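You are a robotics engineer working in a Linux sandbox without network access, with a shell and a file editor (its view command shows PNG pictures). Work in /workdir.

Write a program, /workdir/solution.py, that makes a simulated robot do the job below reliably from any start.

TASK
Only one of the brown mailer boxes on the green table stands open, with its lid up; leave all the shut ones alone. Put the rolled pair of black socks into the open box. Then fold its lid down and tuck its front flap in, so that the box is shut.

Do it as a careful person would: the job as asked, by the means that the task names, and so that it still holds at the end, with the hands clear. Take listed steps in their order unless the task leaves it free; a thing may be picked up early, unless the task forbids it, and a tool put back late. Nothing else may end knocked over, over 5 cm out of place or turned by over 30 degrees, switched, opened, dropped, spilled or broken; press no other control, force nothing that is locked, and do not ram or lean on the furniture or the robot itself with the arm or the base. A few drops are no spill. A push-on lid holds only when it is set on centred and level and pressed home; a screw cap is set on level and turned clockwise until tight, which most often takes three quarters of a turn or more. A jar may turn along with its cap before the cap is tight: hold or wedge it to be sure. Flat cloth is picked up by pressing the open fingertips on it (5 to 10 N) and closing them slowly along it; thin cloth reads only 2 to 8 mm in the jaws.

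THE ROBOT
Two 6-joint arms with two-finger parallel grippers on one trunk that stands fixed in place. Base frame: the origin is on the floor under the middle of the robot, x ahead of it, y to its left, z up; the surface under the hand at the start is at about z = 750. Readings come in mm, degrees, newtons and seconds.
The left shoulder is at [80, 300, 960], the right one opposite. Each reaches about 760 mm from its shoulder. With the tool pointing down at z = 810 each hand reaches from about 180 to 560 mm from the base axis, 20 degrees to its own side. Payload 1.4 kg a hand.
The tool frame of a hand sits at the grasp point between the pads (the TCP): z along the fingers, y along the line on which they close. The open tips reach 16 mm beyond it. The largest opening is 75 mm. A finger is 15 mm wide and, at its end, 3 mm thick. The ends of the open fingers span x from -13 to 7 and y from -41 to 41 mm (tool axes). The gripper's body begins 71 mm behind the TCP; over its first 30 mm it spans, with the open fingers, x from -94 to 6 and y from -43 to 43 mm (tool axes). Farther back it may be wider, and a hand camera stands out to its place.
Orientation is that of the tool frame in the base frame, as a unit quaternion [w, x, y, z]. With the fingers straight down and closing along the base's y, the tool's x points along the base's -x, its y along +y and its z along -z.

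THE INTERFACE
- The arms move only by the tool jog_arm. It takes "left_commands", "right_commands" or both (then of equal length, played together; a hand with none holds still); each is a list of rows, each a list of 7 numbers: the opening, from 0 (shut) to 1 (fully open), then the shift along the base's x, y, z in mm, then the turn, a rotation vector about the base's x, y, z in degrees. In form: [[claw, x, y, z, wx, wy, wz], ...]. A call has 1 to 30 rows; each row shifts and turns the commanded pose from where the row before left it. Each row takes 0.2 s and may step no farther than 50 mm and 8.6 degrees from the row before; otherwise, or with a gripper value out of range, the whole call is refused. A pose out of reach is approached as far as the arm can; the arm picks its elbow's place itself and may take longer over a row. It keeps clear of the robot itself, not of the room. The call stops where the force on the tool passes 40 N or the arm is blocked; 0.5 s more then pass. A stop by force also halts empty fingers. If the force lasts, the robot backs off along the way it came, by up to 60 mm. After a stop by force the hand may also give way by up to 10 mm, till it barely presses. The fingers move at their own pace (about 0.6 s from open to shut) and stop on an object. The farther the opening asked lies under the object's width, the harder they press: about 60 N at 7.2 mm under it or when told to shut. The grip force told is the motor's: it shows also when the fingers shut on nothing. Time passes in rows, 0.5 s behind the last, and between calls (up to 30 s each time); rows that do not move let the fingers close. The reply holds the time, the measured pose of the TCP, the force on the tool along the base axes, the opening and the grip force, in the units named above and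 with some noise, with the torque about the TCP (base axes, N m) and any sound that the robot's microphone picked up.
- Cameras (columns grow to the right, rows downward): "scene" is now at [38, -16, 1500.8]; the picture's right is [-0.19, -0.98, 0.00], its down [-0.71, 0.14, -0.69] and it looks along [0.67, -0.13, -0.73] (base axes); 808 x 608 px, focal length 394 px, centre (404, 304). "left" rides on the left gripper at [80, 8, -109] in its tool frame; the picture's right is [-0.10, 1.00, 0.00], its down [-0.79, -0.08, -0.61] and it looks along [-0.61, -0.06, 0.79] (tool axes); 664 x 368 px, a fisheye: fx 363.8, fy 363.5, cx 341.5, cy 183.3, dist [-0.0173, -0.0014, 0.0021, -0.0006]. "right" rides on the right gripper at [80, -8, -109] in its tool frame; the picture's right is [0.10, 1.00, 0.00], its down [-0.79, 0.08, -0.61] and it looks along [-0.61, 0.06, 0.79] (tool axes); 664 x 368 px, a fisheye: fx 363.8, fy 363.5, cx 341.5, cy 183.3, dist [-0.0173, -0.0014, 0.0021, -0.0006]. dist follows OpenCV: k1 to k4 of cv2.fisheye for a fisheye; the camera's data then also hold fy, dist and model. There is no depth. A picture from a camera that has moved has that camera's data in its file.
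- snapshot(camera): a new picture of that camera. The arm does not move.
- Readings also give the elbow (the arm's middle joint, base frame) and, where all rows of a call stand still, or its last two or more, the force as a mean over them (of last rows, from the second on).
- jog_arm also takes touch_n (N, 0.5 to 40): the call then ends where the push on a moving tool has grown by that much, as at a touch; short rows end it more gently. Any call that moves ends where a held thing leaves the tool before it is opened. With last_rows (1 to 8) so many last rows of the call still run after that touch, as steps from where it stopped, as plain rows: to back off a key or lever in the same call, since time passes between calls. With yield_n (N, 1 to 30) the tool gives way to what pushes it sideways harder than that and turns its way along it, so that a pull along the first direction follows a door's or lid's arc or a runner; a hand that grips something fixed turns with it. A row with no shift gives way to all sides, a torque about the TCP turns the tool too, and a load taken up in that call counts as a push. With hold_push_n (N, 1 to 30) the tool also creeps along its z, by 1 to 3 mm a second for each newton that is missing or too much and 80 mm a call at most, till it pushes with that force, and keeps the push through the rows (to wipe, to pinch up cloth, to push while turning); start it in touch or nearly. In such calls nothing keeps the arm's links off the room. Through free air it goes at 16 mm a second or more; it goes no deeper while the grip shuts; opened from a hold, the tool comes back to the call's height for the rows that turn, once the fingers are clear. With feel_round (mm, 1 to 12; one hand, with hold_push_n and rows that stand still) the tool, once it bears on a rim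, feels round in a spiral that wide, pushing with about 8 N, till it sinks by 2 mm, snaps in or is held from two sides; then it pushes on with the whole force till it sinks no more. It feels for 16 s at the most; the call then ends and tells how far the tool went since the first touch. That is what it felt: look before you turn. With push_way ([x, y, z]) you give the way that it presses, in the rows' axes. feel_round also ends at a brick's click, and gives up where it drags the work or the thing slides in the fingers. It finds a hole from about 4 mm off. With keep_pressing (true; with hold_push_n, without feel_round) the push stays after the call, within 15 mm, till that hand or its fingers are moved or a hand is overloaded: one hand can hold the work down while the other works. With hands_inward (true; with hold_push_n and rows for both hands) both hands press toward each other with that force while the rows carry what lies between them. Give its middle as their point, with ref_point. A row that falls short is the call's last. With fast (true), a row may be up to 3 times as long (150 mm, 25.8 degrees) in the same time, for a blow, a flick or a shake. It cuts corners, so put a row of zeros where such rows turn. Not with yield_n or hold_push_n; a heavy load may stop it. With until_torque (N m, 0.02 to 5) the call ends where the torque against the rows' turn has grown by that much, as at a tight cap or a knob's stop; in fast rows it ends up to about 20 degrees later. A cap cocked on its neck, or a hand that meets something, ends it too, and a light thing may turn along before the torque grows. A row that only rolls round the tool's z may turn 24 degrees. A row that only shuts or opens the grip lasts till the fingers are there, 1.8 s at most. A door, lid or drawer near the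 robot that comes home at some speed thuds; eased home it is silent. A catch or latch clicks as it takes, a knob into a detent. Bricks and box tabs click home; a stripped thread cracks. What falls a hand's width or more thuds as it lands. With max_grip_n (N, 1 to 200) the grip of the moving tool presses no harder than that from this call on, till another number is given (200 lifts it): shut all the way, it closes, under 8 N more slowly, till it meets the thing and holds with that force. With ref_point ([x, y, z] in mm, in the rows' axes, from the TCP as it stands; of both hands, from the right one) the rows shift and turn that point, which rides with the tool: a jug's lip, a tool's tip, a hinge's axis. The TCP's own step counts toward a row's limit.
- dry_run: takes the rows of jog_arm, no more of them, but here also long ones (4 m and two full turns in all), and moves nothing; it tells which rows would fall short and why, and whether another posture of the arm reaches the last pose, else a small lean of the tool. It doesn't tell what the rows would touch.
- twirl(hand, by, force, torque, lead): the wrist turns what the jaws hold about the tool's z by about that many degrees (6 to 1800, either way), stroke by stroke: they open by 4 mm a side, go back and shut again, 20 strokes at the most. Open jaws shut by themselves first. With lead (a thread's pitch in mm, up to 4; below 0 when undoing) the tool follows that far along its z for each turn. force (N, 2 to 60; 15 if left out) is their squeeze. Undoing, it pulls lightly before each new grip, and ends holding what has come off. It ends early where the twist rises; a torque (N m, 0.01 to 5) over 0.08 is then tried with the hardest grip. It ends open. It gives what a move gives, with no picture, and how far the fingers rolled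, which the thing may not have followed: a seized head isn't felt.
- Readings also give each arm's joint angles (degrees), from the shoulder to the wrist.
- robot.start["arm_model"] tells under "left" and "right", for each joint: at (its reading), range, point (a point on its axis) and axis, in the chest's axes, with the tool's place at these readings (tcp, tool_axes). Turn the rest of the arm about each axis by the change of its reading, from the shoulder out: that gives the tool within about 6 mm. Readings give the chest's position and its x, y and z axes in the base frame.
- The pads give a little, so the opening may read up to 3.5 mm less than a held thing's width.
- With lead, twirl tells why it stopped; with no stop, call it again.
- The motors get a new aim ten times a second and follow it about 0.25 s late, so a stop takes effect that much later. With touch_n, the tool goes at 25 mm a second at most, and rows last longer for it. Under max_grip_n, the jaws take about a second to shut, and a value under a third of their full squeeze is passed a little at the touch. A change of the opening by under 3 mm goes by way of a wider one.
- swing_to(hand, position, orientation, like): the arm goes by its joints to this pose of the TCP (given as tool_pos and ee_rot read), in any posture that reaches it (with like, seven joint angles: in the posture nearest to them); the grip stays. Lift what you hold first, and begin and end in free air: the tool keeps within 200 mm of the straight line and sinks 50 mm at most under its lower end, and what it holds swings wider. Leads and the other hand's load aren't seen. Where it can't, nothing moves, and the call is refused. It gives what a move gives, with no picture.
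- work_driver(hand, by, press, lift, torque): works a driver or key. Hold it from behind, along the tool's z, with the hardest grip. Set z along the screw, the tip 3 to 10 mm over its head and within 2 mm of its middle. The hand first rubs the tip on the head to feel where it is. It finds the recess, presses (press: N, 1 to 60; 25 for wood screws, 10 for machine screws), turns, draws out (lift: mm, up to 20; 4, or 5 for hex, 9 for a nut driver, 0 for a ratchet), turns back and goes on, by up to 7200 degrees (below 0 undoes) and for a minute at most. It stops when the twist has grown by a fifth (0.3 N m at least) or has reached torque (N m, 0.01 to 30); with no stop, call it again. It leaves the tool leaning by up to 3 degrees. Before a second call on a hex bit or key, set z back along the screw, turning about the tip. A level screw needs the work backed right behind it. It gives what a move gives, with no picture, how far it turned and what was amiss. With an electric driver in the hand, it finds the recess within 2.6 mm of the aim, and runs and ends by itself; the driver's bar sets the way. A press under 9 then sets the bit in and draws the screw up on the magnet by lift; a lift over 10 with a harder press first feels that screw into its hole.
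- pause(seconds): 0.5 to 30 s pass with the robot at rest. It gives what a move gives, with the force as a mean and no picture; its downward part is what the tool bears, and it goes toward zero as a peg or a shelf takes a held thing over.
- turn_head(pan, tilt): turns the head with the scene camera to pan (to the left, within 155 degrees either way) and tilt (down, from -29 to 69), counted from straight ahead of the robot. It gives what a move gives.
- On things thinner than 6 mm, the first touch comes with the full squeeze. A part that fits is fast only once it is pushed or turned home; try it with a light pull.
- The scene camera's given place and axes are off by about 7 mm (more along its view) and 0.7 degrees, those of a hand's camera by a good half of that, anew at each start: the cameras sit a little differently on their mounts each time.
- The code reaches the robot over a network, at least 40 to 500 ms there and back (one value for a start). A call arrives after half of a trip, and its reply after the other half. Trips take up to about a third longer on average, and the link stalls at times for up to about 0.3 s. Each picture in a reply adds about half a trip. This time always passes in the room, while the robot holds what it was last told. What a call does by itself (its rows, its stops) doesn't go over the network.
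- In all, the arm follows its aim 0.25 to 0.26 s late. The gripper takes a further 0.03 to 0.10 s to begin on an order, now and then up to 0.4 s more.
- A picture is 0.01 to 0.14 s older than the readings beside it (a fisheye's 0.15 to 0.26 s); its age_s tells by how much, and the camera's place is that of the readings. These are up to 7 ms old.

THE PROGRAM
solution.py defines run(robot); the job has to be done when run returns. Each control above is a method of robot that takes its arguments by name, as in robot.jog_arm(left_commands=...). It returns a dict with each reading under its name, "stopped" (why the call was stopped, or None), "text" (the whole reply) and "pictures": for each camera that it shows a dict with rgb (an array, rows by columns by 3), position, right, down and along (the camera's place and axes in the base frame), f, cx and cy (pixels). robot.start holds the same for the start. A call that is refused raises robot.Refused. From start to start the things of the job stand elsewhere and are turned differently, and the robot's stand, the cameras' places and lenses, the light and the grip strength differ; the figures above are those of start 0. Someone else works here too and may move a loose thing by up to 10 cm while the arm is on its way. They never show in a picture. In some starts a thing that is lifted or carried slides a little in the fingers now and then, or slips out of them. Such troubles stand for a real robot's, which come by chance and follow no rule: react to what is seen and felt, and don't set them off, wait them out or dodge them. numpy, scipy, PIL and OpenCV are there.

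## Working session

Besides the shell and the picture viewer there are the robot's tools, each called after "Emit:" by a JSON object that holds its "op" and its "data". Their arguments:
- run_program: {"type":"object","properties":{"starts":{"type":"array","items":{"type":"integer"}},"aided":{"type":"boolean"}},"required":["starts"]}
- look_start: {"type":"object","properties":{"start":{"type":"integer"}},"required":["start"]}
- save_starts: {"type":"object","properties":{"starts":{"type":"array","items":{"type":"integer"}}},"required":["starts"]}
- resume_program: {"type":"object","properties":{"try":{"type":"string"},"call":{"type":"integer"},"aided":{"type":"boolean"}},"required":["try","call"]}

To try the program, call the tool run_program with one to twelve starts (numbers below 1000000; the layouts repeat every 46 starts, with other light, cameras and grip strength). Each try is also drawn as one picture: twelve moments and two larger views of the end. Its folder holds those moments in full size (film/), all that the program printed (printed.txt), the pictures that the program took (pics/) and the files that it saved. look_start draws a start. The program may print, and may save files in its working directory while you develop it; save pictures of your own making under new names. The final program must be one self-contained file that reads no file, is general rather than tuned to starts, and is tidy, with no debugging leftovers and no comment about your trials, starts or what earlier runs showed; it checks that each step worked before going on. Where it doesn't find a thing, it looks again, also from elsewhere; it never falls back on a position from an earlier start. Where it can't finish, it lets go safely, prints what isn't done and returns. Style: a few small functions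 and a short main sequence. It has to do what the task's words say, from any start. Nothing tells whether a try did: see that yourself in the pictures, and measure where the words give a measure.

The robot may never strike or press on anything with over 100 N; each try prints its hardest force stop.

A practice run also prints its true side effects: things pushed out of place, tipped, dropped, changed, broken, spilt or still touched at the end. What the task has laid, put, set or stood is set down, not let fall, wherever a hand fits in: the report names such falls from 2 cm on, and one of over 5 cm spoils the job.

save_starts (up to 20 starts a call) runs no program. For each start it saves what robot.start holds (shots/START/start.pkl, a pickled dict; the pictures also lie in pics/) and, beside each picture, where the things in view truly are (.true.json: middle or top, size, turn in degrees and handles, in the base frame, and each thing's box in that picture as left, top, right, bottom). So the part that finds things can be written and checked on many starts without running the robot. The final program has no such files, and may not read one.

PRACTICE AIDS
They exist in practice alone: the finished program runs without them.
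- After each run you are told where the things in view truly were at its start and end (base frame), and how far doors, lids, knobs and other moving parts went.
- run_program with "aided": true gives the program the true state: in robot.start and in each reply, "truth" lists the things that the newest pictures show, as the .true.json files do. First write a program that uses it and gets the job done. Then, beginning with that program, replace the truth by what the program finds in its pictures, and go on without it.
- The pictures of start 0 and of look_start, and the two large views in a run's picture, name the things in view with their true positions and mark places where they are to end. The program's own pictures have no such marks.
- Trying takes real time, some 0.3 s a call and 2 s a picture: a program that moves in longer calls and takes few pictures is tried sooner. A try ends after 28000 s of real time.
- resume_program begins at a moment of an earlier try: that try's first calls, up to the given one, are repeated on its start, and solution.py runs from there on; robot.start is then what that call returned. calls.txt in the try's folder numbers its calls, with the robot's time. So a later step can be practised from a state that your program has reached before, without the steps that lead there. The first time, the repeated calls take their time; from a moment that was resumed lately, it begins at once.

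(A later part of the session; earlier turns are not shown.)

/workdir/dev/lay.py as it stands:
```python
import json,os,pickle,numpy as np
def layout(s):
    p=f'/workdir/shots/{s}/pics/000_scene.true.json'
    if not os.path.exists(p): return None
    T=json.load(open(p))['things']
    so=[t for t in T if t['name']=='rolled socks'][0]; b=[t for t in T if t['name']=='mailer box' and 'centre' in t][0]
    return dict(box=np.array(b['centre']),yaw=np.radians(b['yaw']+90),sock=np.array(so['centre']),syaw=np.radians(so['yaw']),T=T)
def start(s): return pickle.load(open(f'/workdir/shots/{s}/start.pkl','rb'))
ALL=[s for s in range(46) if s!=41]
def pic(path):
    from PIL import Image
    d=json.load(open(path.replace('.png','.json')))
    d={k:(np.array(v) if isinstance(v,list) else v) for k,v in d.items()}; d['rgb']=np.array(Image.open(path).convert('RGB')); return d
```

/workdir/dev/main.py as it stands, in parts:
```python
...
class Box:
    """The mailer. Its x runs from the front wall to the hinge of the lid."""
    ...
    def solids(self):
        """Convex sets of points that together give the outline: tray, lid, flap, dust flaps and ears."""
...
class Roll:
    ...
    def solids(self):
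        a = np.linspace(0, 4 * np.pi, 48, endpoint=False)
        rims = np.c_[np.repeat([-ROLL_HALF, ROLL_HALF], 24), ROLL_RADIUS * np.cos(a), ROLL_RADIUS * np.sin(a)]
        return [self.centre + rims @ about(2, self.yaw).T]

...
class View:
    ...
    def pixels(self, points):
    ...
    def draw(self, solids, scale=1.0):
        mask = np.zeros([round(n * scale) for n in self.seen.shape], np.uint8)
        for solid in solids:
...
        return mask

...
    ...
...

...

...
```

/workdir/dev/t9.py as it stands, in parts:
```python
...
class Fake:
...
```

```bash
        u, v, yaw, lean, dip = tried.T
        centre = box.point("tray", np.c_[u, v, 3 + ROLL_RADIUS * np.cos(dip) + ROLL_HALF * abs(np.sin(dip))])
        p, R = pose_round(centre, TABLE + 4, box.yaw + yaw, lean, slant, dip)
        c, s = abs(np.cos(yaw)), abs(np.sin(yaw))
        room = np.minimum(143 - abs(u) - ROLL_HALF * c - ROLL_RADIUS * s, 155 - abs(v) - ROLL_HALF * s - ROLL_RADIUS * c)
        cost = sum(posture_cost(base, inverse(base, *pose), OPENING, blocks) for pose in ((p, R), raised(base, p, R)))
        cost += 3 * lean ** 2 + 15 * dip ** 2 + 10 * np.maximum(1 - room / 35, 0) ** 2 + (v / 150) ** 2
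        best = tried[np.argsort(cost)[:10]]
        tried = np.r_[best, np.repeat(best, 30, 0) + spread * span * RNG.normal(size=(300, 5))]
    return cost.min(), p[cost.argmin()], R[cost.argmin()]


def cheapest(plans, what):
    """The plan (cost, ...) of the least cost, without that cost."""
    cost, *plan = min(plans, key=lambda plan: plan[0], default=[np.inf])
    if cost > 40:
        raise Trouble(f"no hand can {what}")
    return plan


# ---------------------------------------------------------------- vision

def zoom(image, k):
    return cv2.resize(image, None, fx=k, fy=k, interpolation=cv2.INTER_AREA if k < 1 else cv2.INTER_LINEAR)


class View:
    """A picture with soft maps (-1 to 1) of brown card, green table and black things, and of what is not hidden."""

    def __init__(self, picture, offset=np.zeros(3)):
        self.picture = picture
        self.axes = np.stack([picture["right"], picture["down"], picture["along"]], 1)
        self.place = picture["position"] + self.axes @ offset
        self.fisheye = picture.get("model") == "fisheye"
        self.focal = np.array([picture["f"], picture.get("fy", picture["f"])])
        self.middle = np.array([picture["cx"], picture["cy"]])
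        rgb = cv2.GaussianBlur(picture["rgb"].astype(np.float32), (0, 0), 0.8) + 4
        bright, (red, yellow) = rgb.max(2), -np.diff(np.log(rgb)).transpose(2, 0, 1)
        for tint in (0.2, 0.08):
            grey = (np.hypot(red, yellow) < tint) & (bright < 240)
            if grey.any():
                red, yellow = red - np.median(red[grey]), yellow - np.median(yellow[grey])
        self.card = np.minimum((red - 0.08 - 0.05 * yellow) / 0.06, (yellow - 0.17) / 0.1).clip(-1, 1)
        self.green = np.minimum((0.1 - red) / 0.06, (yellow - 0.15) / 0.1).clip(-1, 1)
        self.black = np.minimum((95 - bright) / 20, (0.22 - np.hypot(red, yellow)) / 0.12).clip(-1, 1)
        self.dark = -np.log(bright.clip(35, 90))
        self.seen = np.ones_like(bright)

    def pixels(self, points):
        d = (points - self.place) @ self.axes
        if not self.fisheye:
            return d[..., :2] / np.maximum(d[..., 2:], 30) * self.focal + self.middle
        off = np.linalg.norm(d[..., :2], axis=-1, keepdims=True) + 1e-9
        angle = np.arctan2(off, d[..., 2:])
        bent = angle * np.polyval([*self.picture["dist"][::-1], 1], np.minimum(angle, 1.3) ** 2)
        return d[..., :2] / off * bent * self.focal + self.middle

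    def at_height(self, pixel, z):
        flat = (pixel - self.middle) / self.focal
        angle = np.linalg.norm(flat) + 1e-9
        ray = self.axes @ [*flat, angle / np.tan(angle) if self.fisheye else 1]
        return self.place + ray * (z - self.place[2]) / min(ray[2], -0.05)

    def draw(self, solids, scale=1.0):
        mask = np.zeros([round(n * scale) for n in self.seen.shape], np.uint8)
        for solid in solids:
            corners = ((self.pixels(solid) * scale - 0.5) * 16).astype(np.int32)
            cv2.fillConvexPoly(mask, cv2.convexHull(corners), 1, shift=4)
        return mask

    def without(self, solids):
        view = copy(self)
        view.seen = self.seen * (1 - self.draw(solids))
        return view

    def contrast(self, shade, blur):
        mean = cv2.GaussianBlur(shade * self.seen, (0, 0), blur) / (cv2.GaussianBlur(self.seen, (0, 0), blur) + 1e-6)
        return self.seen * (shade - mean)

    def overlap(self, solids, weights):
        """The sum of the weights (a map of any scale) within the outline of the solids."""
        scale = len(weights) / len(self.seen)
        mask = self.draw(solids, scale)[:, :weights.shape[1]]
        x, y, w, h = cv2.boundingRect(mask)
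        part = np.s_[y:y + h, x:x + w]
        return cv2.mean(weights[part], mask[part])[0] * cv2.countNonZero(mask[part]) / scale ** 2 if w else 0.0

    def shares(self, solids, shade, rim):
        """The shares of this shade inside the outline and in a rim round it, and the share of the inside that is seen."""
        inside = self.draw(solids)
        around = cv2.dilate(inside, None, iterations=rim + 1) - cv2.dilate(inside, None)
        parts = [((shade > 0) * self.seen * m).sum() / ((self.seen * m).sum() + 1) for m in (inside, around)]
        return *parts, (self.seen * inside).sum() / (inside.sum() + 1)


def fit(score, x, steps, rounds=2):
    """The parameters near x with the highest score."""
    x, n = np.array(x, float), len(x)
    for k in range(rounds):
        simplex = np.r_[np.zeros((1, n)), (-1) ** k * np.eye(n)]
        found = minimize(lambda d: -score(x + d * steps), simplex[0], method="Nelder-Mead",
                         options={"initial_simplex": simplex, "xatol": 0.03, "fatol": np.inf, "maxfev": 60 * n})
        x = x + found.x * steps
    return x


def fit_box(view, guesses):
    """The box that best matches the card in the picture, near one of the guesses; None if it matches poorly."""
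    rough = zoom(view.contrast(view.card, 20) + 0.3 * view.seen * np.minimum(view.card, 0), 0.25)
    fine = zoom(view.contrast(view.card, 5), 2)
    boxes = []
    for guess in sorted(guesses, key=lambda b: view.overlap(b.solids(), rough))[-4:]:
        folds = [guess.lid, guess.flap]
        x = fit(lambda x: view.overlap(Box(*x, *folds).solids(), rough), astuple(guess)[:3], [20, 20, 0.12])
        boxes.append(Box(*fit(lambda x: view.overlap(Box(*x, *folds).solids(), fine), x, [6, 6, 0.02]), *folds))
    box = max(boxes, key=lambda b: view.overlap(b.solids(), fine))
    inside, around, seen = view.shares(box.solids(), view.card, 5)
    return box if inside > 0.85 and around < 0.6 and seen > 0.3 else None


def behind_walls(view, box, point):
    """The view without those panels of the box that stand between the camera and the point."""
    def between(centre, axes, half):
        normal = axes[:, half.argmin()]
        return ((view.place - centre) @ normal) * ((point - centre) @ normal) < 0
    return view.without([c + CORNERS * (h + 1) @ axes.T for c, axes, h in box.blocks() if between(c, axes, h)])


def fit_roll(view, guess):
    """How well (up to 1) a black roll near the guess matches the picture, and that roll."""
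    size = view.focal[0] * ROLL_RADIUS / np.linalg.norm(guess.centre - view.place)
    stiffness = size ** 2 * (5e-5 if view.fisheye else 5e-3)
    x = astuple(guess)
    for blur, step in (size, 12), (size / 4, 4):
        weights = zoom(view.contrast(view.black, blur), 1 if view.fisheye else 2)
        x = fit(lambda x: view.overlap(Roll(*x).solids(), weights) - stiffness * blur / size * (x[2] - TABLE - ROLL_RADIUS) ** 2,
                x, step * np.array([1, 1, 0.5, 0.03]))
    roll = Roll(*x)
    inside, around, seen = view.shares(roll.solids(), view.black, round(size / 3))
    return (inside - around) * min(1, seen / 0.45), roll


def find_roll(view, box):
    """The black blob on the table or in the box that looks most like the roll, or None."""
    blobs = cv2.morphologyEx(((view.black > 0.3) * view.seen).astype(np.uint8), cv2.MORPH_OPEN, np.ones((5, 5)))
    _, _, stats, middles = cv2.connectedComponentsWithStats(blobs)
    found = [(0.6, None)]
    for area, middle in zip(stats[1:, cv2.CC_STAT_AREA], middles[1:]):
        centre = view.at_height(middle, TABLE + ROLL_RADIUS)
        if np.linalg.norm(centre - box.origin) > 900 or not 0.2 < area / (view.draw(Roll(*centre, 0).solids()).sum() + 1) < 2.5:
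            continue
        part = behind_walls(view, box, centre)
        match, roll = max((fit_roll(part, Roll(*centre, yaw)) for yaw in (0, 1, 2)), key=lambda f: f[0])
        if view.shares(roll.solids(), np.maximum(view.green, view.card), 8)[1] > 0.35:
            found.append((match, roll))
    return max(found, key=lambda f: f[0])[1]


def camera_offset(view, fingers, shade, free):
    """The shift along the camera's first few axes that makes the fingers show where the arm reads them."""
    def shifted(x):
        return [f - view.axes[:, :free] @ x for f in fingers]
    x = np.zeros(free)
    for blur, step in (12, 6), (4, 2):
        weights = zoom(view.contrast(shade, blur), 2)
        x = fit(lambda x: view.overlap(shifted(x), weights), x, step)
    return np.r_[x, np.zeros(3 - free)] * (np.linalg.norm(x) < 35)


# ---------------------------------------------------------------- the robot

class Arm:
    """One arm: p and R are the pose it was told, at and axes the pose it reads."""

    def __init__(self, robot, side):
        self.robot, self.side, self.sign = robot, side, SIDES[side]
        self.base = np.array([60.0, 300.0 * self.sign, 960.0])
        self.read(robot.start)
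        self.p, self.R, self.claw = self.at, self.axes, float(self.width > 70)

    def read(self, reply):
        self.at = np.array(reply[f"{self.side}_tool_pos"])
        self.axes = Rotation.from_quat(np.roll(reply[f"{self.side}_ee_rot"], -1)).as_matrix()
        self.width = reply[f"{self.side}_gripper_width"]
        self.q = inverse(self.base, self.at, self.axes)[0]

    @property
    def loaded(self):
        return self.claw == 0 and 35 < self.width < 72

    def jog(self, rows, **options):
        rows = [[float(x) for x in (self.claw, *row)] for row in rows]
        for k in range(0, len(rows), 30):
            reply = self.robot.jog_arm(**{f"{self.side}_commands": rows[k:k + 30]}, **options)
            self.read(reply)
            if reply["stopped"]:
                self.p, self.R = self.at, self.axes
                raise Trouble(f"the {self.side} arm was stopped: {reply['stopped']}")

    def move(self, *poses, speed=100):
        """Go straight from pose to pose, at this many mm a second at most."""
        rows = []
        for p, R in poses:
            step = np.r_[p - self.p, Rotation.from_matrix(R @ self.R.T).as_rotvec(degrees=True)]
            n = int(max(np.linalg.norm(step[:3]) / (0.2 * speed), np.linalg.norm(step[3:]) / 8)) + 1
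            rows += [step / n] * n
            self.p, self.R = p, R
        self.jog(rows)

    def follow(self, postures, speed=200):
        way = [self.q]
        for q in postures:
            way += list(np.linspace(way[-1], q, int(abs(q - way[-1]).max() / 0.1) + 2)[1:])
        self.move(*zip(*forward(self.base, np.array(way[1:]))[:2]), speed=speed)

    def travel(self, goal, blocks):
        self.follow(plan_way(self.base, self.q, goal, max(self.width, OPENING * self.claw), self.loaded, blocks))

    def settle(self, p, R, tries=3):
        """Go to a pose nearby and take out what the soft joints leave of the way."""
        for _ in range(tries):
            self.move((p + np.clip(self.p - self.at, -12, 12), R), speed=50)
            if np.linalg.norm(p - self.at) < 3:
                break

    def grip(self, claw):
        self.claw = claw
        self.jog(np.zeros((6, 6)), max_grip_n=30)

    def blocks(self):
        centres, radii, _ = balls(self.base, self.q, self.width)
        return [block(c, max(r, 25), self.axes) for c, r in zip(centres[0], radii) if r > 20 or r == 9]

    def outline(self, margin, smallest=0):
        centres, radii, _ = balls(self.base, self.q, self.width, self.loaded)
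        return [c + (1.25 * r + margin) * ATTITUDES[:60, 0] for c, r in zip(centres[0], radii) if r > smallest]

    def fingers(self, margin=0):
        cuts = [list(product((back - margin, 6.5 + margin), (-margin, thick + margin), (z + margin,)))
                for back, thick, z in ((-6, 2.5, 13.5), (-15, 6, -5.5), (-64, 25, -56))]
        return [self.at + (np.array(a + b) + [0, self.width / 2, 0]) * [1, s, 1] @ self.axes.T
                for a, b in zip(cuts, cuts[1:]) for s in (-1, 1)]


class Station:
    """The robot and what it knows of its table."""

    def __init__(self, robot):
        self.robot = robot
        self.arms = [Arm(robot, side) for side in SIDES]
        self.box = None
        self.offsets = {"scene": np.zeros(3)}
        for arm in self.arms:
            view = View(robot.start["pictures"][arm.side])
            self.offsets[arm.side] = camera_offset(view, arm.fingers(), view.dark, 3)

    def other(self, arm):
        return self.arms[arm is self.arms[0]]

    def picture(self, camera):
        reply = self.robot.snapshot(camera=camera)
        for arm in self.arms:
            arm.read(reply)
        return View(reply["pictures"][camera], self.offsets[camera])

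    def look(self):
        return self.picture("scene").without([s for arm in self.arms for s in arm.outline(12)])

    def look_from(self, arm):
        self.robot.pause(seconds=0.5)
        view = self.picture(arm.side)
        return view.without(arm.fingers(2) + [arm.at + (CORNERS * [50, 70, 12] + [-44, 0, -74]) @ arm.axes.T])

    def face(self, point):
        x, y, z = point - self.robot.start["pictures"]["scene"]["position"]
        self.robot.turn_head(pan=float(np.degrees(np.arctan2(y, x))), tilt=min(65.0, float(np.degrees(np.arctan2(-z, np.hypot(x, y))))))

    def fixtures(self, arm):
        """What an arm has to keep clear of besides the box: the robot itself and whatever stands behind the box."""
        trunk = [block([-60, 0, 700], [180, 400, 200]), block([-20, 0, 1200], [70, 70, 400])]
        behind = block(self.box.point("tray", [520, 0, 400]), [200, 1000, 400], self.box.axes)
        return trunk + [block(a.base, [50, 50, 70]) for a in self.arms] + [behind]

    def travel(self, arm, goal, blocks=()):
        clutter = block([0, 0, TABLE], [2000, 2000, 105])
        arm.travel(goal, [clutter, *blocks, *self.box.blocks(), *self.fixtures(arm), *self.other(arm).blocks()])

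    def park(self, arm, outward=0.6):
        """Fold an arm up, turned outward and clear of the lid's way."""
        q = np.array([(arm.sign * yaw, -0.25, 2.0, 1.2, 0, 0) for yaw in np.arange(-0.4, 1.7, 0.1)])
        cost = 30 * crowding(balls(arm.base, q, OPENING), self.box.swept(), extra=30) + abs(arm.sign * q[:, 0] - outward)
        if abs(q[cost.argmin()] - arm.q).max() > 0.07:
            self.travel(arm, q[cost.argmin()])

    def recheck(self, folds=None):
        """Find the box anew, in one of the given states of lid and flap; tell whether it stands where it stood."""
        old, view = self.box, self.look()
        places = [(old.x + dx, old.y + dy, old.yaw + a) for dx, dy, a in product(*[range(-120, 121, 40)] * 2, (-0.3, 0, 0.3))]
        box = fit_box(view, [Box(*place, *fold) for place in places for fold in folds or [(old.lid, old.flap)]])
        if box is None:
            raise Trouble("the box does not show where and how it should")
        self.box = box
        return box.shift_from(old) < 10


# ---------------------------------------------------------------- the job

def find_box(station):
    """Find the open box, turning the head if need be, and get both arms out of the way."""
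    guesses = [Box(*g) for g in product(range(250, 900, 60), range(-600, 601, 60), np.radians(range(-80, 81, 20)))]
    for y in (None, 0, 400, -400):
        if y is not None:
            station.face(np.array([550, y, TABLE + 100]))
        station.box = fit_box(station.look(), guesses)
        if station.box:
            break
    else:
        raise Trouble("the open box is not in sight")
    for arm in station.arms:
        arm.move((arm.p + max(0, TABLE + 190 - arm.p[2]) * UP, arm.R))
        station.park(arm)
    station.face(station.box.point("tray", [-30, 60, 60]))
    station.recheck()


def align_camera(station):
    """Show the head camera a hand over the box, so that it sees things where the arms read them."""
    box, plans = station.box, []
    for arm in station.arms:
        tip = box.point("tray", [-110, 0, WALL + 60])
        across = arm.sign * unit(np.cross(tip - [0, 0, tip[2]], UP))
        plans.append((*plan_stroke(arm.base, [(tip, across, box.blocks() + station.fixtures(arm))]), arm))
    stroke, arm = cheapest(plans, "reach over the box")
    arm.claw = 0
    station.travel(arm, stroke[0])
    view = station.picture("scene").without(arm.outline(5, smallest=15))
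    station.offsets["scene"] = station.offsets["scene"] + camera_offset(view, arm.fingers(), view.black, 2)
    station.park(arm)
    station.recheck()


def views_of_table(station):
    """Pictures from one viewpoint after another."""
    yield station.look()
    for outward in (0.6, 1.4, 0.0):
        for arm in station.arms:
            station.park(arm, outward)
        yield station.look()
    for arm in station.arms:
        tip = station.box.point("tray", [-60, 300 * arm.sign, 260])
        cost, stroke = plan_stroke(arm.base, [(tip, -UP, station.box.blocks() + station.fixtures(arm))])
        if cost < 2:
            arm.claw = 1
            station.travel(arm, stroke[0])
            yield station.look_from(arm)
            station.park(arm)


def find_socks(station):
    for view in views_of_table(station):
        if roll := find_roll(view, station.box):
            return roll
    raise Trouble("the socks are not in sight")


def choose_grasp(station, roll):
    """The arm and the slant of its hand that do best at both taking the roll and laying it into the box."""
    plans = []
    for arm, slant in product(station.arms, np.radians(range(-48, 49, 6))):
        blocks = station.box.blocks() + station.fixtures(arm)
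        cost = plan_grasp(arm.base, arm.q, roll, slant, blocks)[0]
        if cost < min([40] + [plan[0] for plan in plans]):
            plans.append((cost + plan_release(arm.base, station.box, slant, blocks)[0], arm, slant))
    return cheapest(plans, "take the socks to the box")


def pick_up(station, arm, slant, roll):
    """Close in on the roll under the hand's camera, grip it and lift it."""
    def grasp():
        return cheapest([plan_grasp(arm.base, arm.q, roll, slant, blocks)], "reach the socks")
    blocks = station.box.blocks() + station.fixtures(arm)
    p, R = grasp()
    arm.claw = 1
    station.travel(arm, inverse(arm.base, *raised(arm.base, p - 40 * R[:, 2], R))[0])
    for distance in (80, 42):
        arm.settle(p - distance * R[:, 2], R, tries=1)
        match, seen = fit_roll(station.look_from(arm), roll)
        if match < 0.6 or np.linalg.norm(seen.centre - roll.centre) > 40 or abs(np.sin(seen.yaw - roll.yaw)) > 0.4:
            raise Trouble("the socks do not lie where they were seen")
        roll = seen
        p, R = grasp()
    arm.settle(p - 32 * R[:, 2], R)
    arm.settle(p, R, tries=2)
    arm.grip(0)
    if not arm.loaded:
        raise Trouble("the fingers missed the socks")
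    arm.move(raised(arm.base, p, R))


def lay_in(station, arm, slant):
    """Carry the roll over the box, set it down on its floor and draw the hand out."""
    for _ in range(3):
        blocks = station.box.blocks() + station.fixtures(arm)
        p, R = cheapest([plan_release(arm.base, station.box, slant, blocks)], "reach into the box")
        above = raised(arm.base, p, R)
        station.travel(arm, inverse(arm.base, *above)[0])
        if station.recheck():
            break
    if not arm.loaded:
        raise Trouble("the socks slipped out of the fingers")
    arm.move((p + 20 * UP, R))
    arm.settle(p, R, tries=2)
    arm.grip(1)
    arm.move((arm.p + 30 * unit(UP - R[:, 2]), R), above)
    station.park(arm)


def stow_socks(station):
    roll = find_socks(station)
    arm, slant = choose_grasp(station, roll)
    pick_up(station, arm, slant, roll)
    lay_in(station, arm, slant)
    station.recheck()
    if not find_socks(station).stowed_in(station.box):
        raise Trouble("the socks do not lie well inside the box")


def plan_sweep(station, arm, radius, lead):
    """A stroke that comes in behind the lid from the side, lead degrees off it, and takes it along its arc."""
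    box, steps = station.box, []
    side = np.sign(box.local(arm.base)[1])
    for across, lid in [(215, box.lid), (170, box.lid), (125, box.lid)] + [(125, a) for a in np.linspace(box.lid, 42 - lead, 5)[1:]]:
        tip, ahead = replace(box, lid=lid + lead).point("lid", [-radius, side * across, 0]), replace(box, lid=lid)
        steps.append((tip, ahead.inward("lid"), ahead.swept() + station.fixtures(arm)))
    return steps


def fold_lid(station):
    """Take the lid forward until it sinks shut by its weight."""
    for _ in range(3):
        sweeps = [(arm, plan_sweep(station, arm, *shape)) for arm in station.arms for shape in product((140, 190, 250), (12, 20, 28))]
        arm, steps = cheapest([(plan_stroke(arm.base, steps[2:3])[0], arm, steps) for arm, steps in sweeps], "reach behind the lid")
        stroke, = cheapest([plan_stroke(arm.base, steps)], "sweep the lid down")
        station.park(station.other(arm))
        arm.claw = 0
        station.travel(arm, stroke[0])
        if station.recheck():
            break
    arm.follow(stroke[1:], speed=70)
    station.robot.pause(seconds=1.5)
    station.recheck([(0, 80), (15, 90), (30, 90), (80, 90)])
    if station.box.lid > 0:
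        raise Trouble("the lid has not come down")


def plan_tuck(station, arm):
    """Cost and strokes for this arm to fold the flap while the other holds the lid down."""
    box, holder = station.box, station.other(arm)
    stages = [(replace(box, flap=flap), 2) for flap in np.linspace(box.flap, 0, 7)]
    steps = [(b.point("flap", [-52, 0, gap]), b.inward("flap"), b.blocks() + station.fixtures(arm)) for b, gap in [(box, 55)] + stages]
    cost, fold = plan_stroke(arm.base, steps)
    if fold is None:
        return (cost,)
    centres, radii, _ = balls(arm.base, fold[[0, 3, -1]], 0)
    blocks = box.blocks() + station.fixtures(holder) + [block(c, r) for body in centres for c, r in zip(body, radii) if r > 20]
    spot = [-140, np.clip(box.local(holder.base)[1], -70, 70)]
    more, hold = plan_stroke(holder.base, [(box.point("lid", [*spot, gap]), -UP, blocks) for gap in (60, 2)])
    return cost + more, arm, fold, hold


def tuck_flap(station):
    """Hold the lid down with one hand and swing the flap, ears first, against the front wall with the other."""
    for _ in range(3):
        arm, fold, hold = cheapest([plan_tuck(station, arm) for arm in station.arms], "reach the front flap")
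        holder = station.other(arm)
        holder.claw = arm.claw = 0
        station.park(arm)
        station.travel(holder, hold[0])
        station.travel(arm, fold[0])
        if station.recheck():
            break
    inward = station.box.axes[:, 0]
    holder.follow(hold[1:], speed=60)
    holder.move((holder.p - 16 * UP, holder.R), speed=25)
    arm.follow(fold[1:], speed=40)
    arm.move((arm.p + 12 * inward, arm.R), speed=20)
    arm.move((arm.p - 45 * inward + 10 * UP, arm.R), (arm.p - 45 * inward + 110 * UP, arm.R))
    holder.follow(hold[:1])
    for arm in arm, holder:
        station.park(arm)
    station.recheck([(0, 0), (0, 20), (0, 50), (0, 80)])
    if station.box.flap > 0:
        raise Trouble("the front flap still stands out")


def let_go(station):
    """Open the hands, draw them back and up, and fold the arms."""
    for arm in station.arms:
        if arm.width > 5:
            arm.grip(1)
        if arm.at[2] < TABLE + 140:
            back = arm.at - 40 * arm.axes[:, 2]
            arm.move((back, arm.axes), raised(arm.base, back, arm.axes))
        if station.box:
            station.park(arm)


def attempt(step, station, tries):
    for _ in range(tries):
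        try:
            step(station)
            return True
        except (Trouble, station.robot.Refused) as trouble:
            print(f"{step.__name__}: {trouble}")
        with suppress(Trouble, station.robot.Refused):
            let_go(station)
    return False


def run(robot):
    station = Station(robot)
    steps = [(find_box, 2), (align_camera, 2), (stow_socks, 6), (fold_lid, 3), (tuck_flap, 3)]
    for k, (step, tries) in enumerate(steps):
        if not attempt(step, station, tries):
            print("Not done:", ", ".join(s.__name__.replace("_", " ") for s, _ in steps[k:]))
            return
    print("The socks are in the box and the box is shut.")
E
sed -i 's/^from dataclasses import dataclass, replace/from contextlib import suppress\nfrom copy import copy\nfrom dataclasses import astuple, dataclass, replace/' main.py
cat > dbg.py <<'E'


# ======== debug wrapper
import pickle, time as _time
np.set_printoptions(precision=1, suppress=True, linewidth=200)
def _tell(r):
    T = r.get("truth") or []
    if isinstance(T, dict): T = T["things"]
    return " ".join([f"{t['name'].split()[-2][0]}{t['name'].split()[-1][0]}={t['now']}" for t in T if 'now' in t and t['name'] != 'dust flap'] + [f"{t['name'].split()[-1]}={[int(c) for c in t['centre']]},{t['yaw']:.0f},{t['tilt']}" for t in T if t['name'] in ('mailer box', 'rolled socks') and 'centre' in t])
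_log = open("log.txt", "w")
def _say(*a): print(*a, file=_log, flush=True)
class _Spy:
    def __init__(s, robot): s.r = robot; s.start = robot.start; s.Refused = robot.Refused; s.n = 0; s.last = robot.start
    def __getattr__(s, name):
        def call(**kw):
            s.last = getattr(s.r, name)(**kw); s.n += 1
            if name == "snapshot": _say(f"  #{s.n} snap", kw["camera"], _tell(s.last))
            extra = [l for l in s.last["text"].split("\n") if l.startswith("heard")]
            if extra or s.last["stopped"]: _say(f"  #{s.n} !!", extra, s.last["stopped"])
            return s.last
        return call
def _wrap(owner, name, show):
    f = owner[name] if isinstance(owner, dict) else getattr(owner, name)
    def g(*a, **k):
        t = _time.process_time(); r = f(*a, **k); m = show(r, *a)
        if m is not None: _say(f"{name}[{_time.process_time() - t:.1f}s]", m)
        return r
    g.__name__ = name
    owner.__setitem__(name, g) if isinstance(owner, dict) else setattr(owner, name, g)
_G = globals()
_wrap(Arm, "jog", lambda r, a, rows: f"#{a.robot.n} {a.side[0]} t={a.robot.last['time']} n={len(rows)} at={a.at} err={a.at - a.p} {np.degrees(Rotation.from_matrix(a.axes @ a.R.T).magnitude()):.1f} q={np.degrees(a.q).round().astype(int)} F={a.robot.last[a.side + '_wrist_force']} w={a.width} {_tell(a.robot.last)}")
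_wrap(_G, "fit_box", lambda b, v, g: b and f"{b.x:.1f} {b.y:.1f} {np.degrees(b.yaw) - 90:.1f} lid {b.lid:.1f} flap {b.flap:.1f} {100 * np.array(v.shares(b.solids(), v.card, 5))}" or "none")
_wrap(_G, "fit_roll", lambda r, v, g: f"{r[0]:.2f} {r[1].centre} {np.degrees(r[1].yaw) % 180:.0f}" if v.fisheye else None)
_wrap(_G, "find_roll", lambda r, v, b: r and f"{r.centre} {np.degrees(r.yaw) % 180:.0f} local {b.local(r.centre)}" or "none")
_wrap(_G, "camera_offset", lambda r, *a: r)
_wrap(_G, "cheapest", lambda r, plans, what: f"{what} {min(p[0] for p in plans):.1f}")
_wrap(_G, "choose_grasp", lambda r, *a: f"{r[0].side} {np.degrees(r[1]):.0f}")
for _n in ("find_box", "align_camera", "pick_up", "lay_in", "stow_socks", "fold_lid", "tuck_flap", "let_go"): _wrap(_G, _n, lambda r, *a: "========")
_run, _print = run, print
def print(*a, **k):
    _print(*a, **k)
    if "file" not in k: _say("PRINT", *a)
def run(robot):
    _run(_Spy(robot))
E
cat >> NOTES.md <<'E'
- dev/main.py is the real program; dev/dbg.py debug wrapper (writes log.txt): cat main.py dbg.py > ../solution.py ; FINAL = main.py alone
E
cat > t9.py <<'E'
import time,sys
from main import *
from lay import *
np.set_printoptions(precision=1, suppress=True, linewidth=200)
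class Fake:
    def __init__(s,st): s.start=st
    def snapshot(s,camera): return s.start
if __name__=='__main__':
  E=[]
  for s in range(60):
    L=layout(s)
    if not L: continue
    S=Station(Fake(start(s))); t=time.time(); v=S.look()
    b=fit_box(v,[Box(*g) for g in product(range(250, 900, 60), range(-600, 601, 60), np.radians(range(-80, 81, 20)))]); t1=time.time()
    if not b: print(s,'nobox'); continue
    r=find_roll(v,b)
    if not r: print(s,'noroll'); continue
    e=np.r_[b.origin[:2]-L['box'][:2],np.degrees(b.yaw-L['yaw']),r.centre-L['sock'],(np.degrees(r.yaw-L['syaw'])+90)%180-90,100*np.array(v.shares(b.solids(),v.card,5)),100*fit_roll(behind_walls(v,b,r.centre),r)[0],t1-t,time.time()-t1]; E.append(e)
    if abs(e[:6]).max()>25 or abs(e[6])>12: print(s,e)
  E=np.array(E); print(E.mean(0),E.std(0),E.min(0),E.max(0),sep='\n')
  v=View(start(0)['pictures']['scene']); print(v.at_height(np.array([150,607]),893),v.at_height(np.array([600,500]),893))
E
python3 t9.py
```

```text
10 [  19.8   -0.5    1.2  -40.9 -664.2   -0.3   18.9   98.5   30.6  100.    78.4    1.1    2.2]
11 [20.  -0.   0.8 29.7  9.7 -2.3  3.1 99.4 36.3 99.6 76.9  0.8  3.8]
15 [29.1 -7.4 -0.3 40.5 -2.8 -1.7 13.1 99.8 34.7 88.7 77.5  0.8  2.1]
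16 [10.5 -4.7  0.3 16.3 -2.7 -2.3 12.8 99.5 31.5 92.9 76.   0.7  2.3]
20 [ 20.9 -14.7  -0.9  32.  -19.2  -1.8   2.6  99.8  33.   99.7  80.    0.9   2.1]
24 [  7.9   0.7   0.6   8.1   5.3  -2.7  12.3  99.5  25.1 100.   80.5   0.7   1.9]
29 [  9.6  -3.6   2.5  25.4   4.1  -2.1  -2.6  94.6   4.6 100.   80.7   0.7   1.3]
31 [ -9.   11.6   0.2 -16.   25.4  -1.    1.   99.4  28.5  99.9  88.5   0.8   2.6]
38 [-15.6  -2.5  -0.4 -22.   -7.2  -1.5 -19.6  97.3  28.2  99.9  75.8   0.9   1. ]
39 [10.4  9.5  1.3 15.6 24.2 -0.9 13.7 99.4 22.9 99.8 80.6  0.8  2. ]
44 [ -4.6  -9.5   0.8  -8.   -7.1  -1.4 -16.8  98.8  33.6  96.6  79.2   0.8   1.8]
46 [17.7  4.7  0.5 25.1 13.2 -2.3 -8.1 99.4 26.2 99.9 78.   0.8  2.2]
51 [ 24.1   3.7   0.5  36.5  10.7  -0.9  -2.4  99.7  29.  100.   69.5   0.8   1.9]
[  3.9  -1.2   0.3   5.3 -10.4  -1.6  -0.3  98.7  25.5  97.8  80.    0.9   2.2]
[10.4  6.3  1.  14.9 86.4  0.7  6.4  1.2  9.2  5.7  5.7  0.1  0.9]
[ -15.7  -19.2   -1.5  -40.9 -664.2   -3.4  -19.6   93.2    3.7   70.7   65.1    0.7    0.7]
[ 29.1  11.6   4.3  40.5  25.4  -0.3  18.9  99.8  42.7 100.   93.    1.3   4.6]
[156.9 279.3 893. ] [ 166.9 -328.6  893. ]
```

```bash
cd /workdir/dev; sed -i 's/block(\[-60, 0, 700\], \[180, 400, 200\])/block([0, 0, 700], [160, 400, 195])/' main.py; cat > t10.py <<'E'
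from t9 import *
out=[]
for s in [10,15,16,38,44,51,39,24,0,1,2,4]:
    L=layout(s); S=Station(Fake(start(s))); v=S.look(); b=fit_box(v,[Box(*L['box'][:2],L['yaw'])]); r=find_roll(v,b)
    c=v.pixels(r.centre).astype(int); k=4; row=[]
    for im in (v.picture['rgb'],np.dstack([(v.black*v.seen+1)*127]*3).astype(np.uint8)):
        im=cv2.resize(im,None,fx=k,fy=k,interpolation=cv2.INTER_CUBIC); cv2.drawContours(im,cv2.findContours(v.draw(r.solids(),k),0,1)[0],-1,(255,0,0),1)
        row.append(im[(c[1]-30)*k:(c[1]+30)*k,(c[0]-34)*k:(c[0]+34)*k])
    out.append(np.vstack(row))
cv2.imwrite('../pics/a.png',np.vstack([np.hstack(out[:6]),np.hstack(out[6:])])[:,:,::-1])
E
python3 t10.py
```

```text
(no output)
```

View /workdir/pics/a.png

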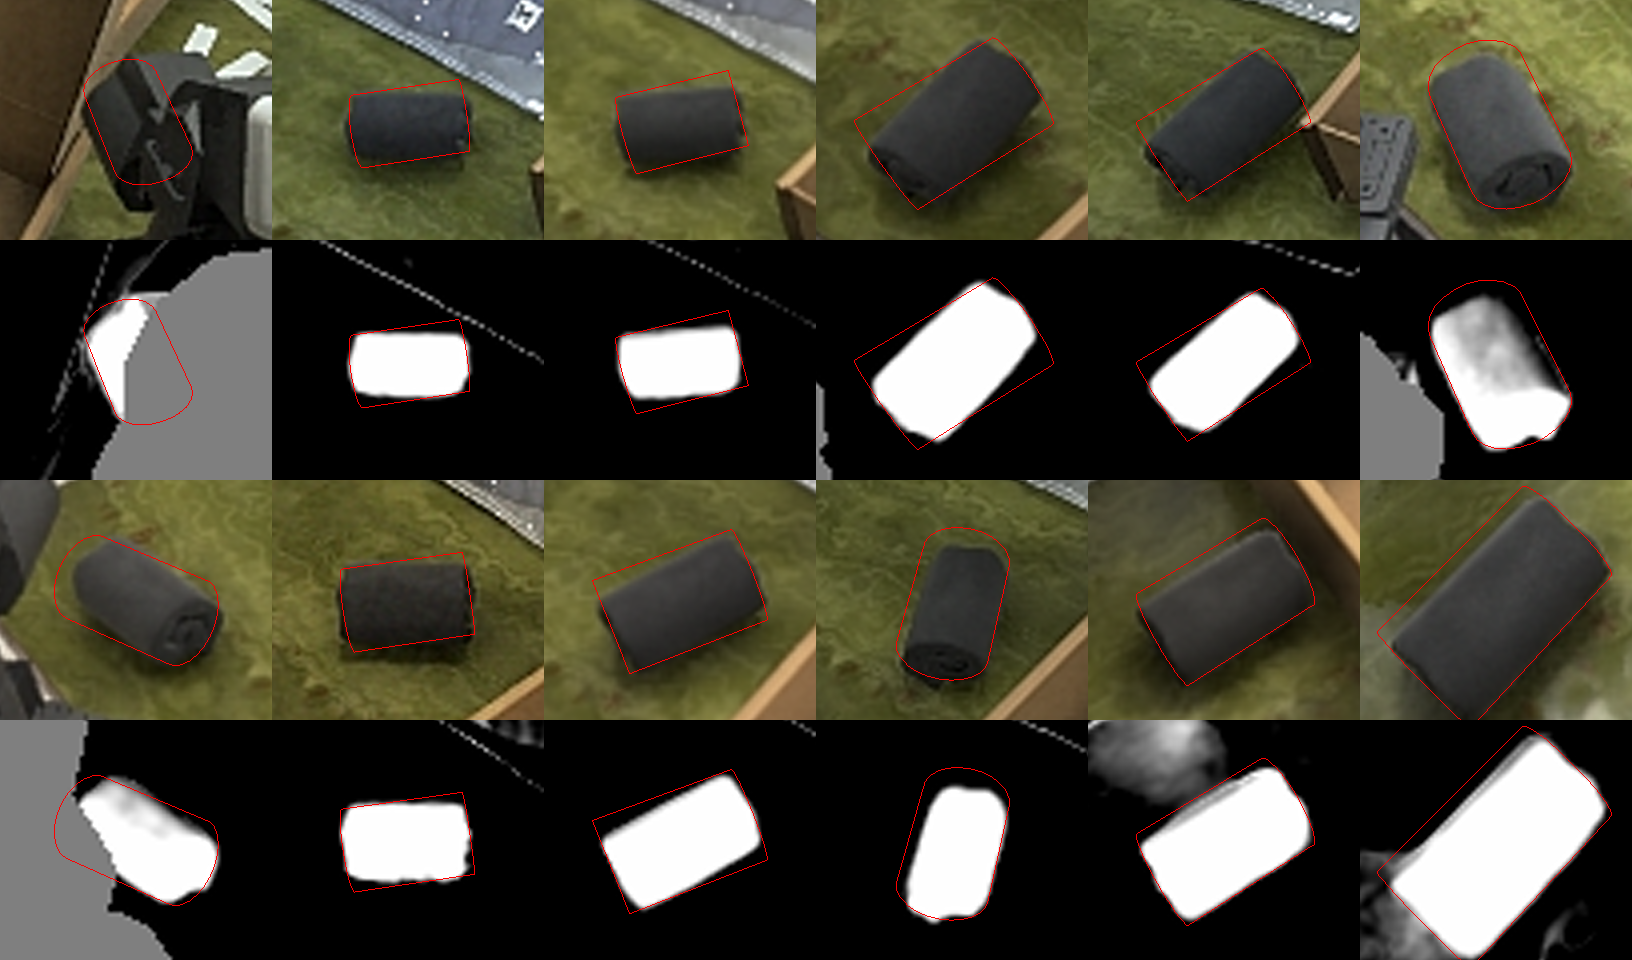

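```bash
cd /workdir/dev; ls -la; wc main.py dbg.py
```

```text
total 152
drwxr-xr-x 2 agent agent  4096 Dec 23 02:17 .
drwxr-xr-x 7 agent agent  4096 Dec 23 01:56 ..
-rw-r--r-- 1 agent agent  3025 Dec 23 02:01 arm.py
-rw-r--r-- 1 agent agent  2012 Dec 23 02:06 core.py
-rw-r--r-- 1 agent agent  2810 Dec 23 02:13 dbg.py
-rw-r--r-- 1 agent agent  2529 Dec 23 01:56 exp1.py
-rw-r--r-- 1 agent agent   952 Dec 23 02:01 exp2.py
-rw-r--r-- 1 agent agent  1018 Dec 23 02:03 exp3.py
-rw-r--r-- 1 agent agent  4842 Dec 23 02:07 fit.pkl
-rw-r--r-- 1 agent agent  2346 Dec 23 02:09 grasp.py
-rw-r--r-- 1 agent agent  1827 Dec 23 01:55 kin.py
-rw-r--r-- 1 agent agent   771 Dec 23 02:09 lay.py
-rw-r--r-- 1 agent agent 36360 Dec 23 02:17 main.py
-rw-r--r-- 1 agent agent   681 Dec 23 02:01 mont.py
-rw-r--r-- 1 agent agent  4524 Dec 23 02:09 plan.py
-rw-r--r-- 1 agent agent  5632 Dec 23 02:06 see.py
-rw-r--r-- 1 agent agent   393 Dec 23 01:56 t1.py
-rw-r--r-- 1 agent agent   671 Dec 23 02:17 t10.py
-rw-r--r-- 1 agent agent   925 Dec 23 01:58 t2.py
-rw-r--r-- 1 agent agent   862 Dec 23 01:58 t3.py
-rw-r--r-- 1 agent agent  1537 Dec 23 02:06 t4.py
-rw-r--r-- 1 agent agent  1728 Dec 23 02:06 t5.py
-rw-r--r-- 1 agent agent   732 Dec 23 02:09 t6.py
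-rw-r--r-- 1 agent agent   915 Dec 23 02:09 t7.py
-rw-r--r-- 1 agent agent  1686 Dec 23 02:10 t8.py
-rw-r--r-- 1 agent agent  1090 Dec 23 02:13 t9.py
  776  4723 36360 main.py
   44   327  2810 dbg.py
  820  5050 39170 total
```

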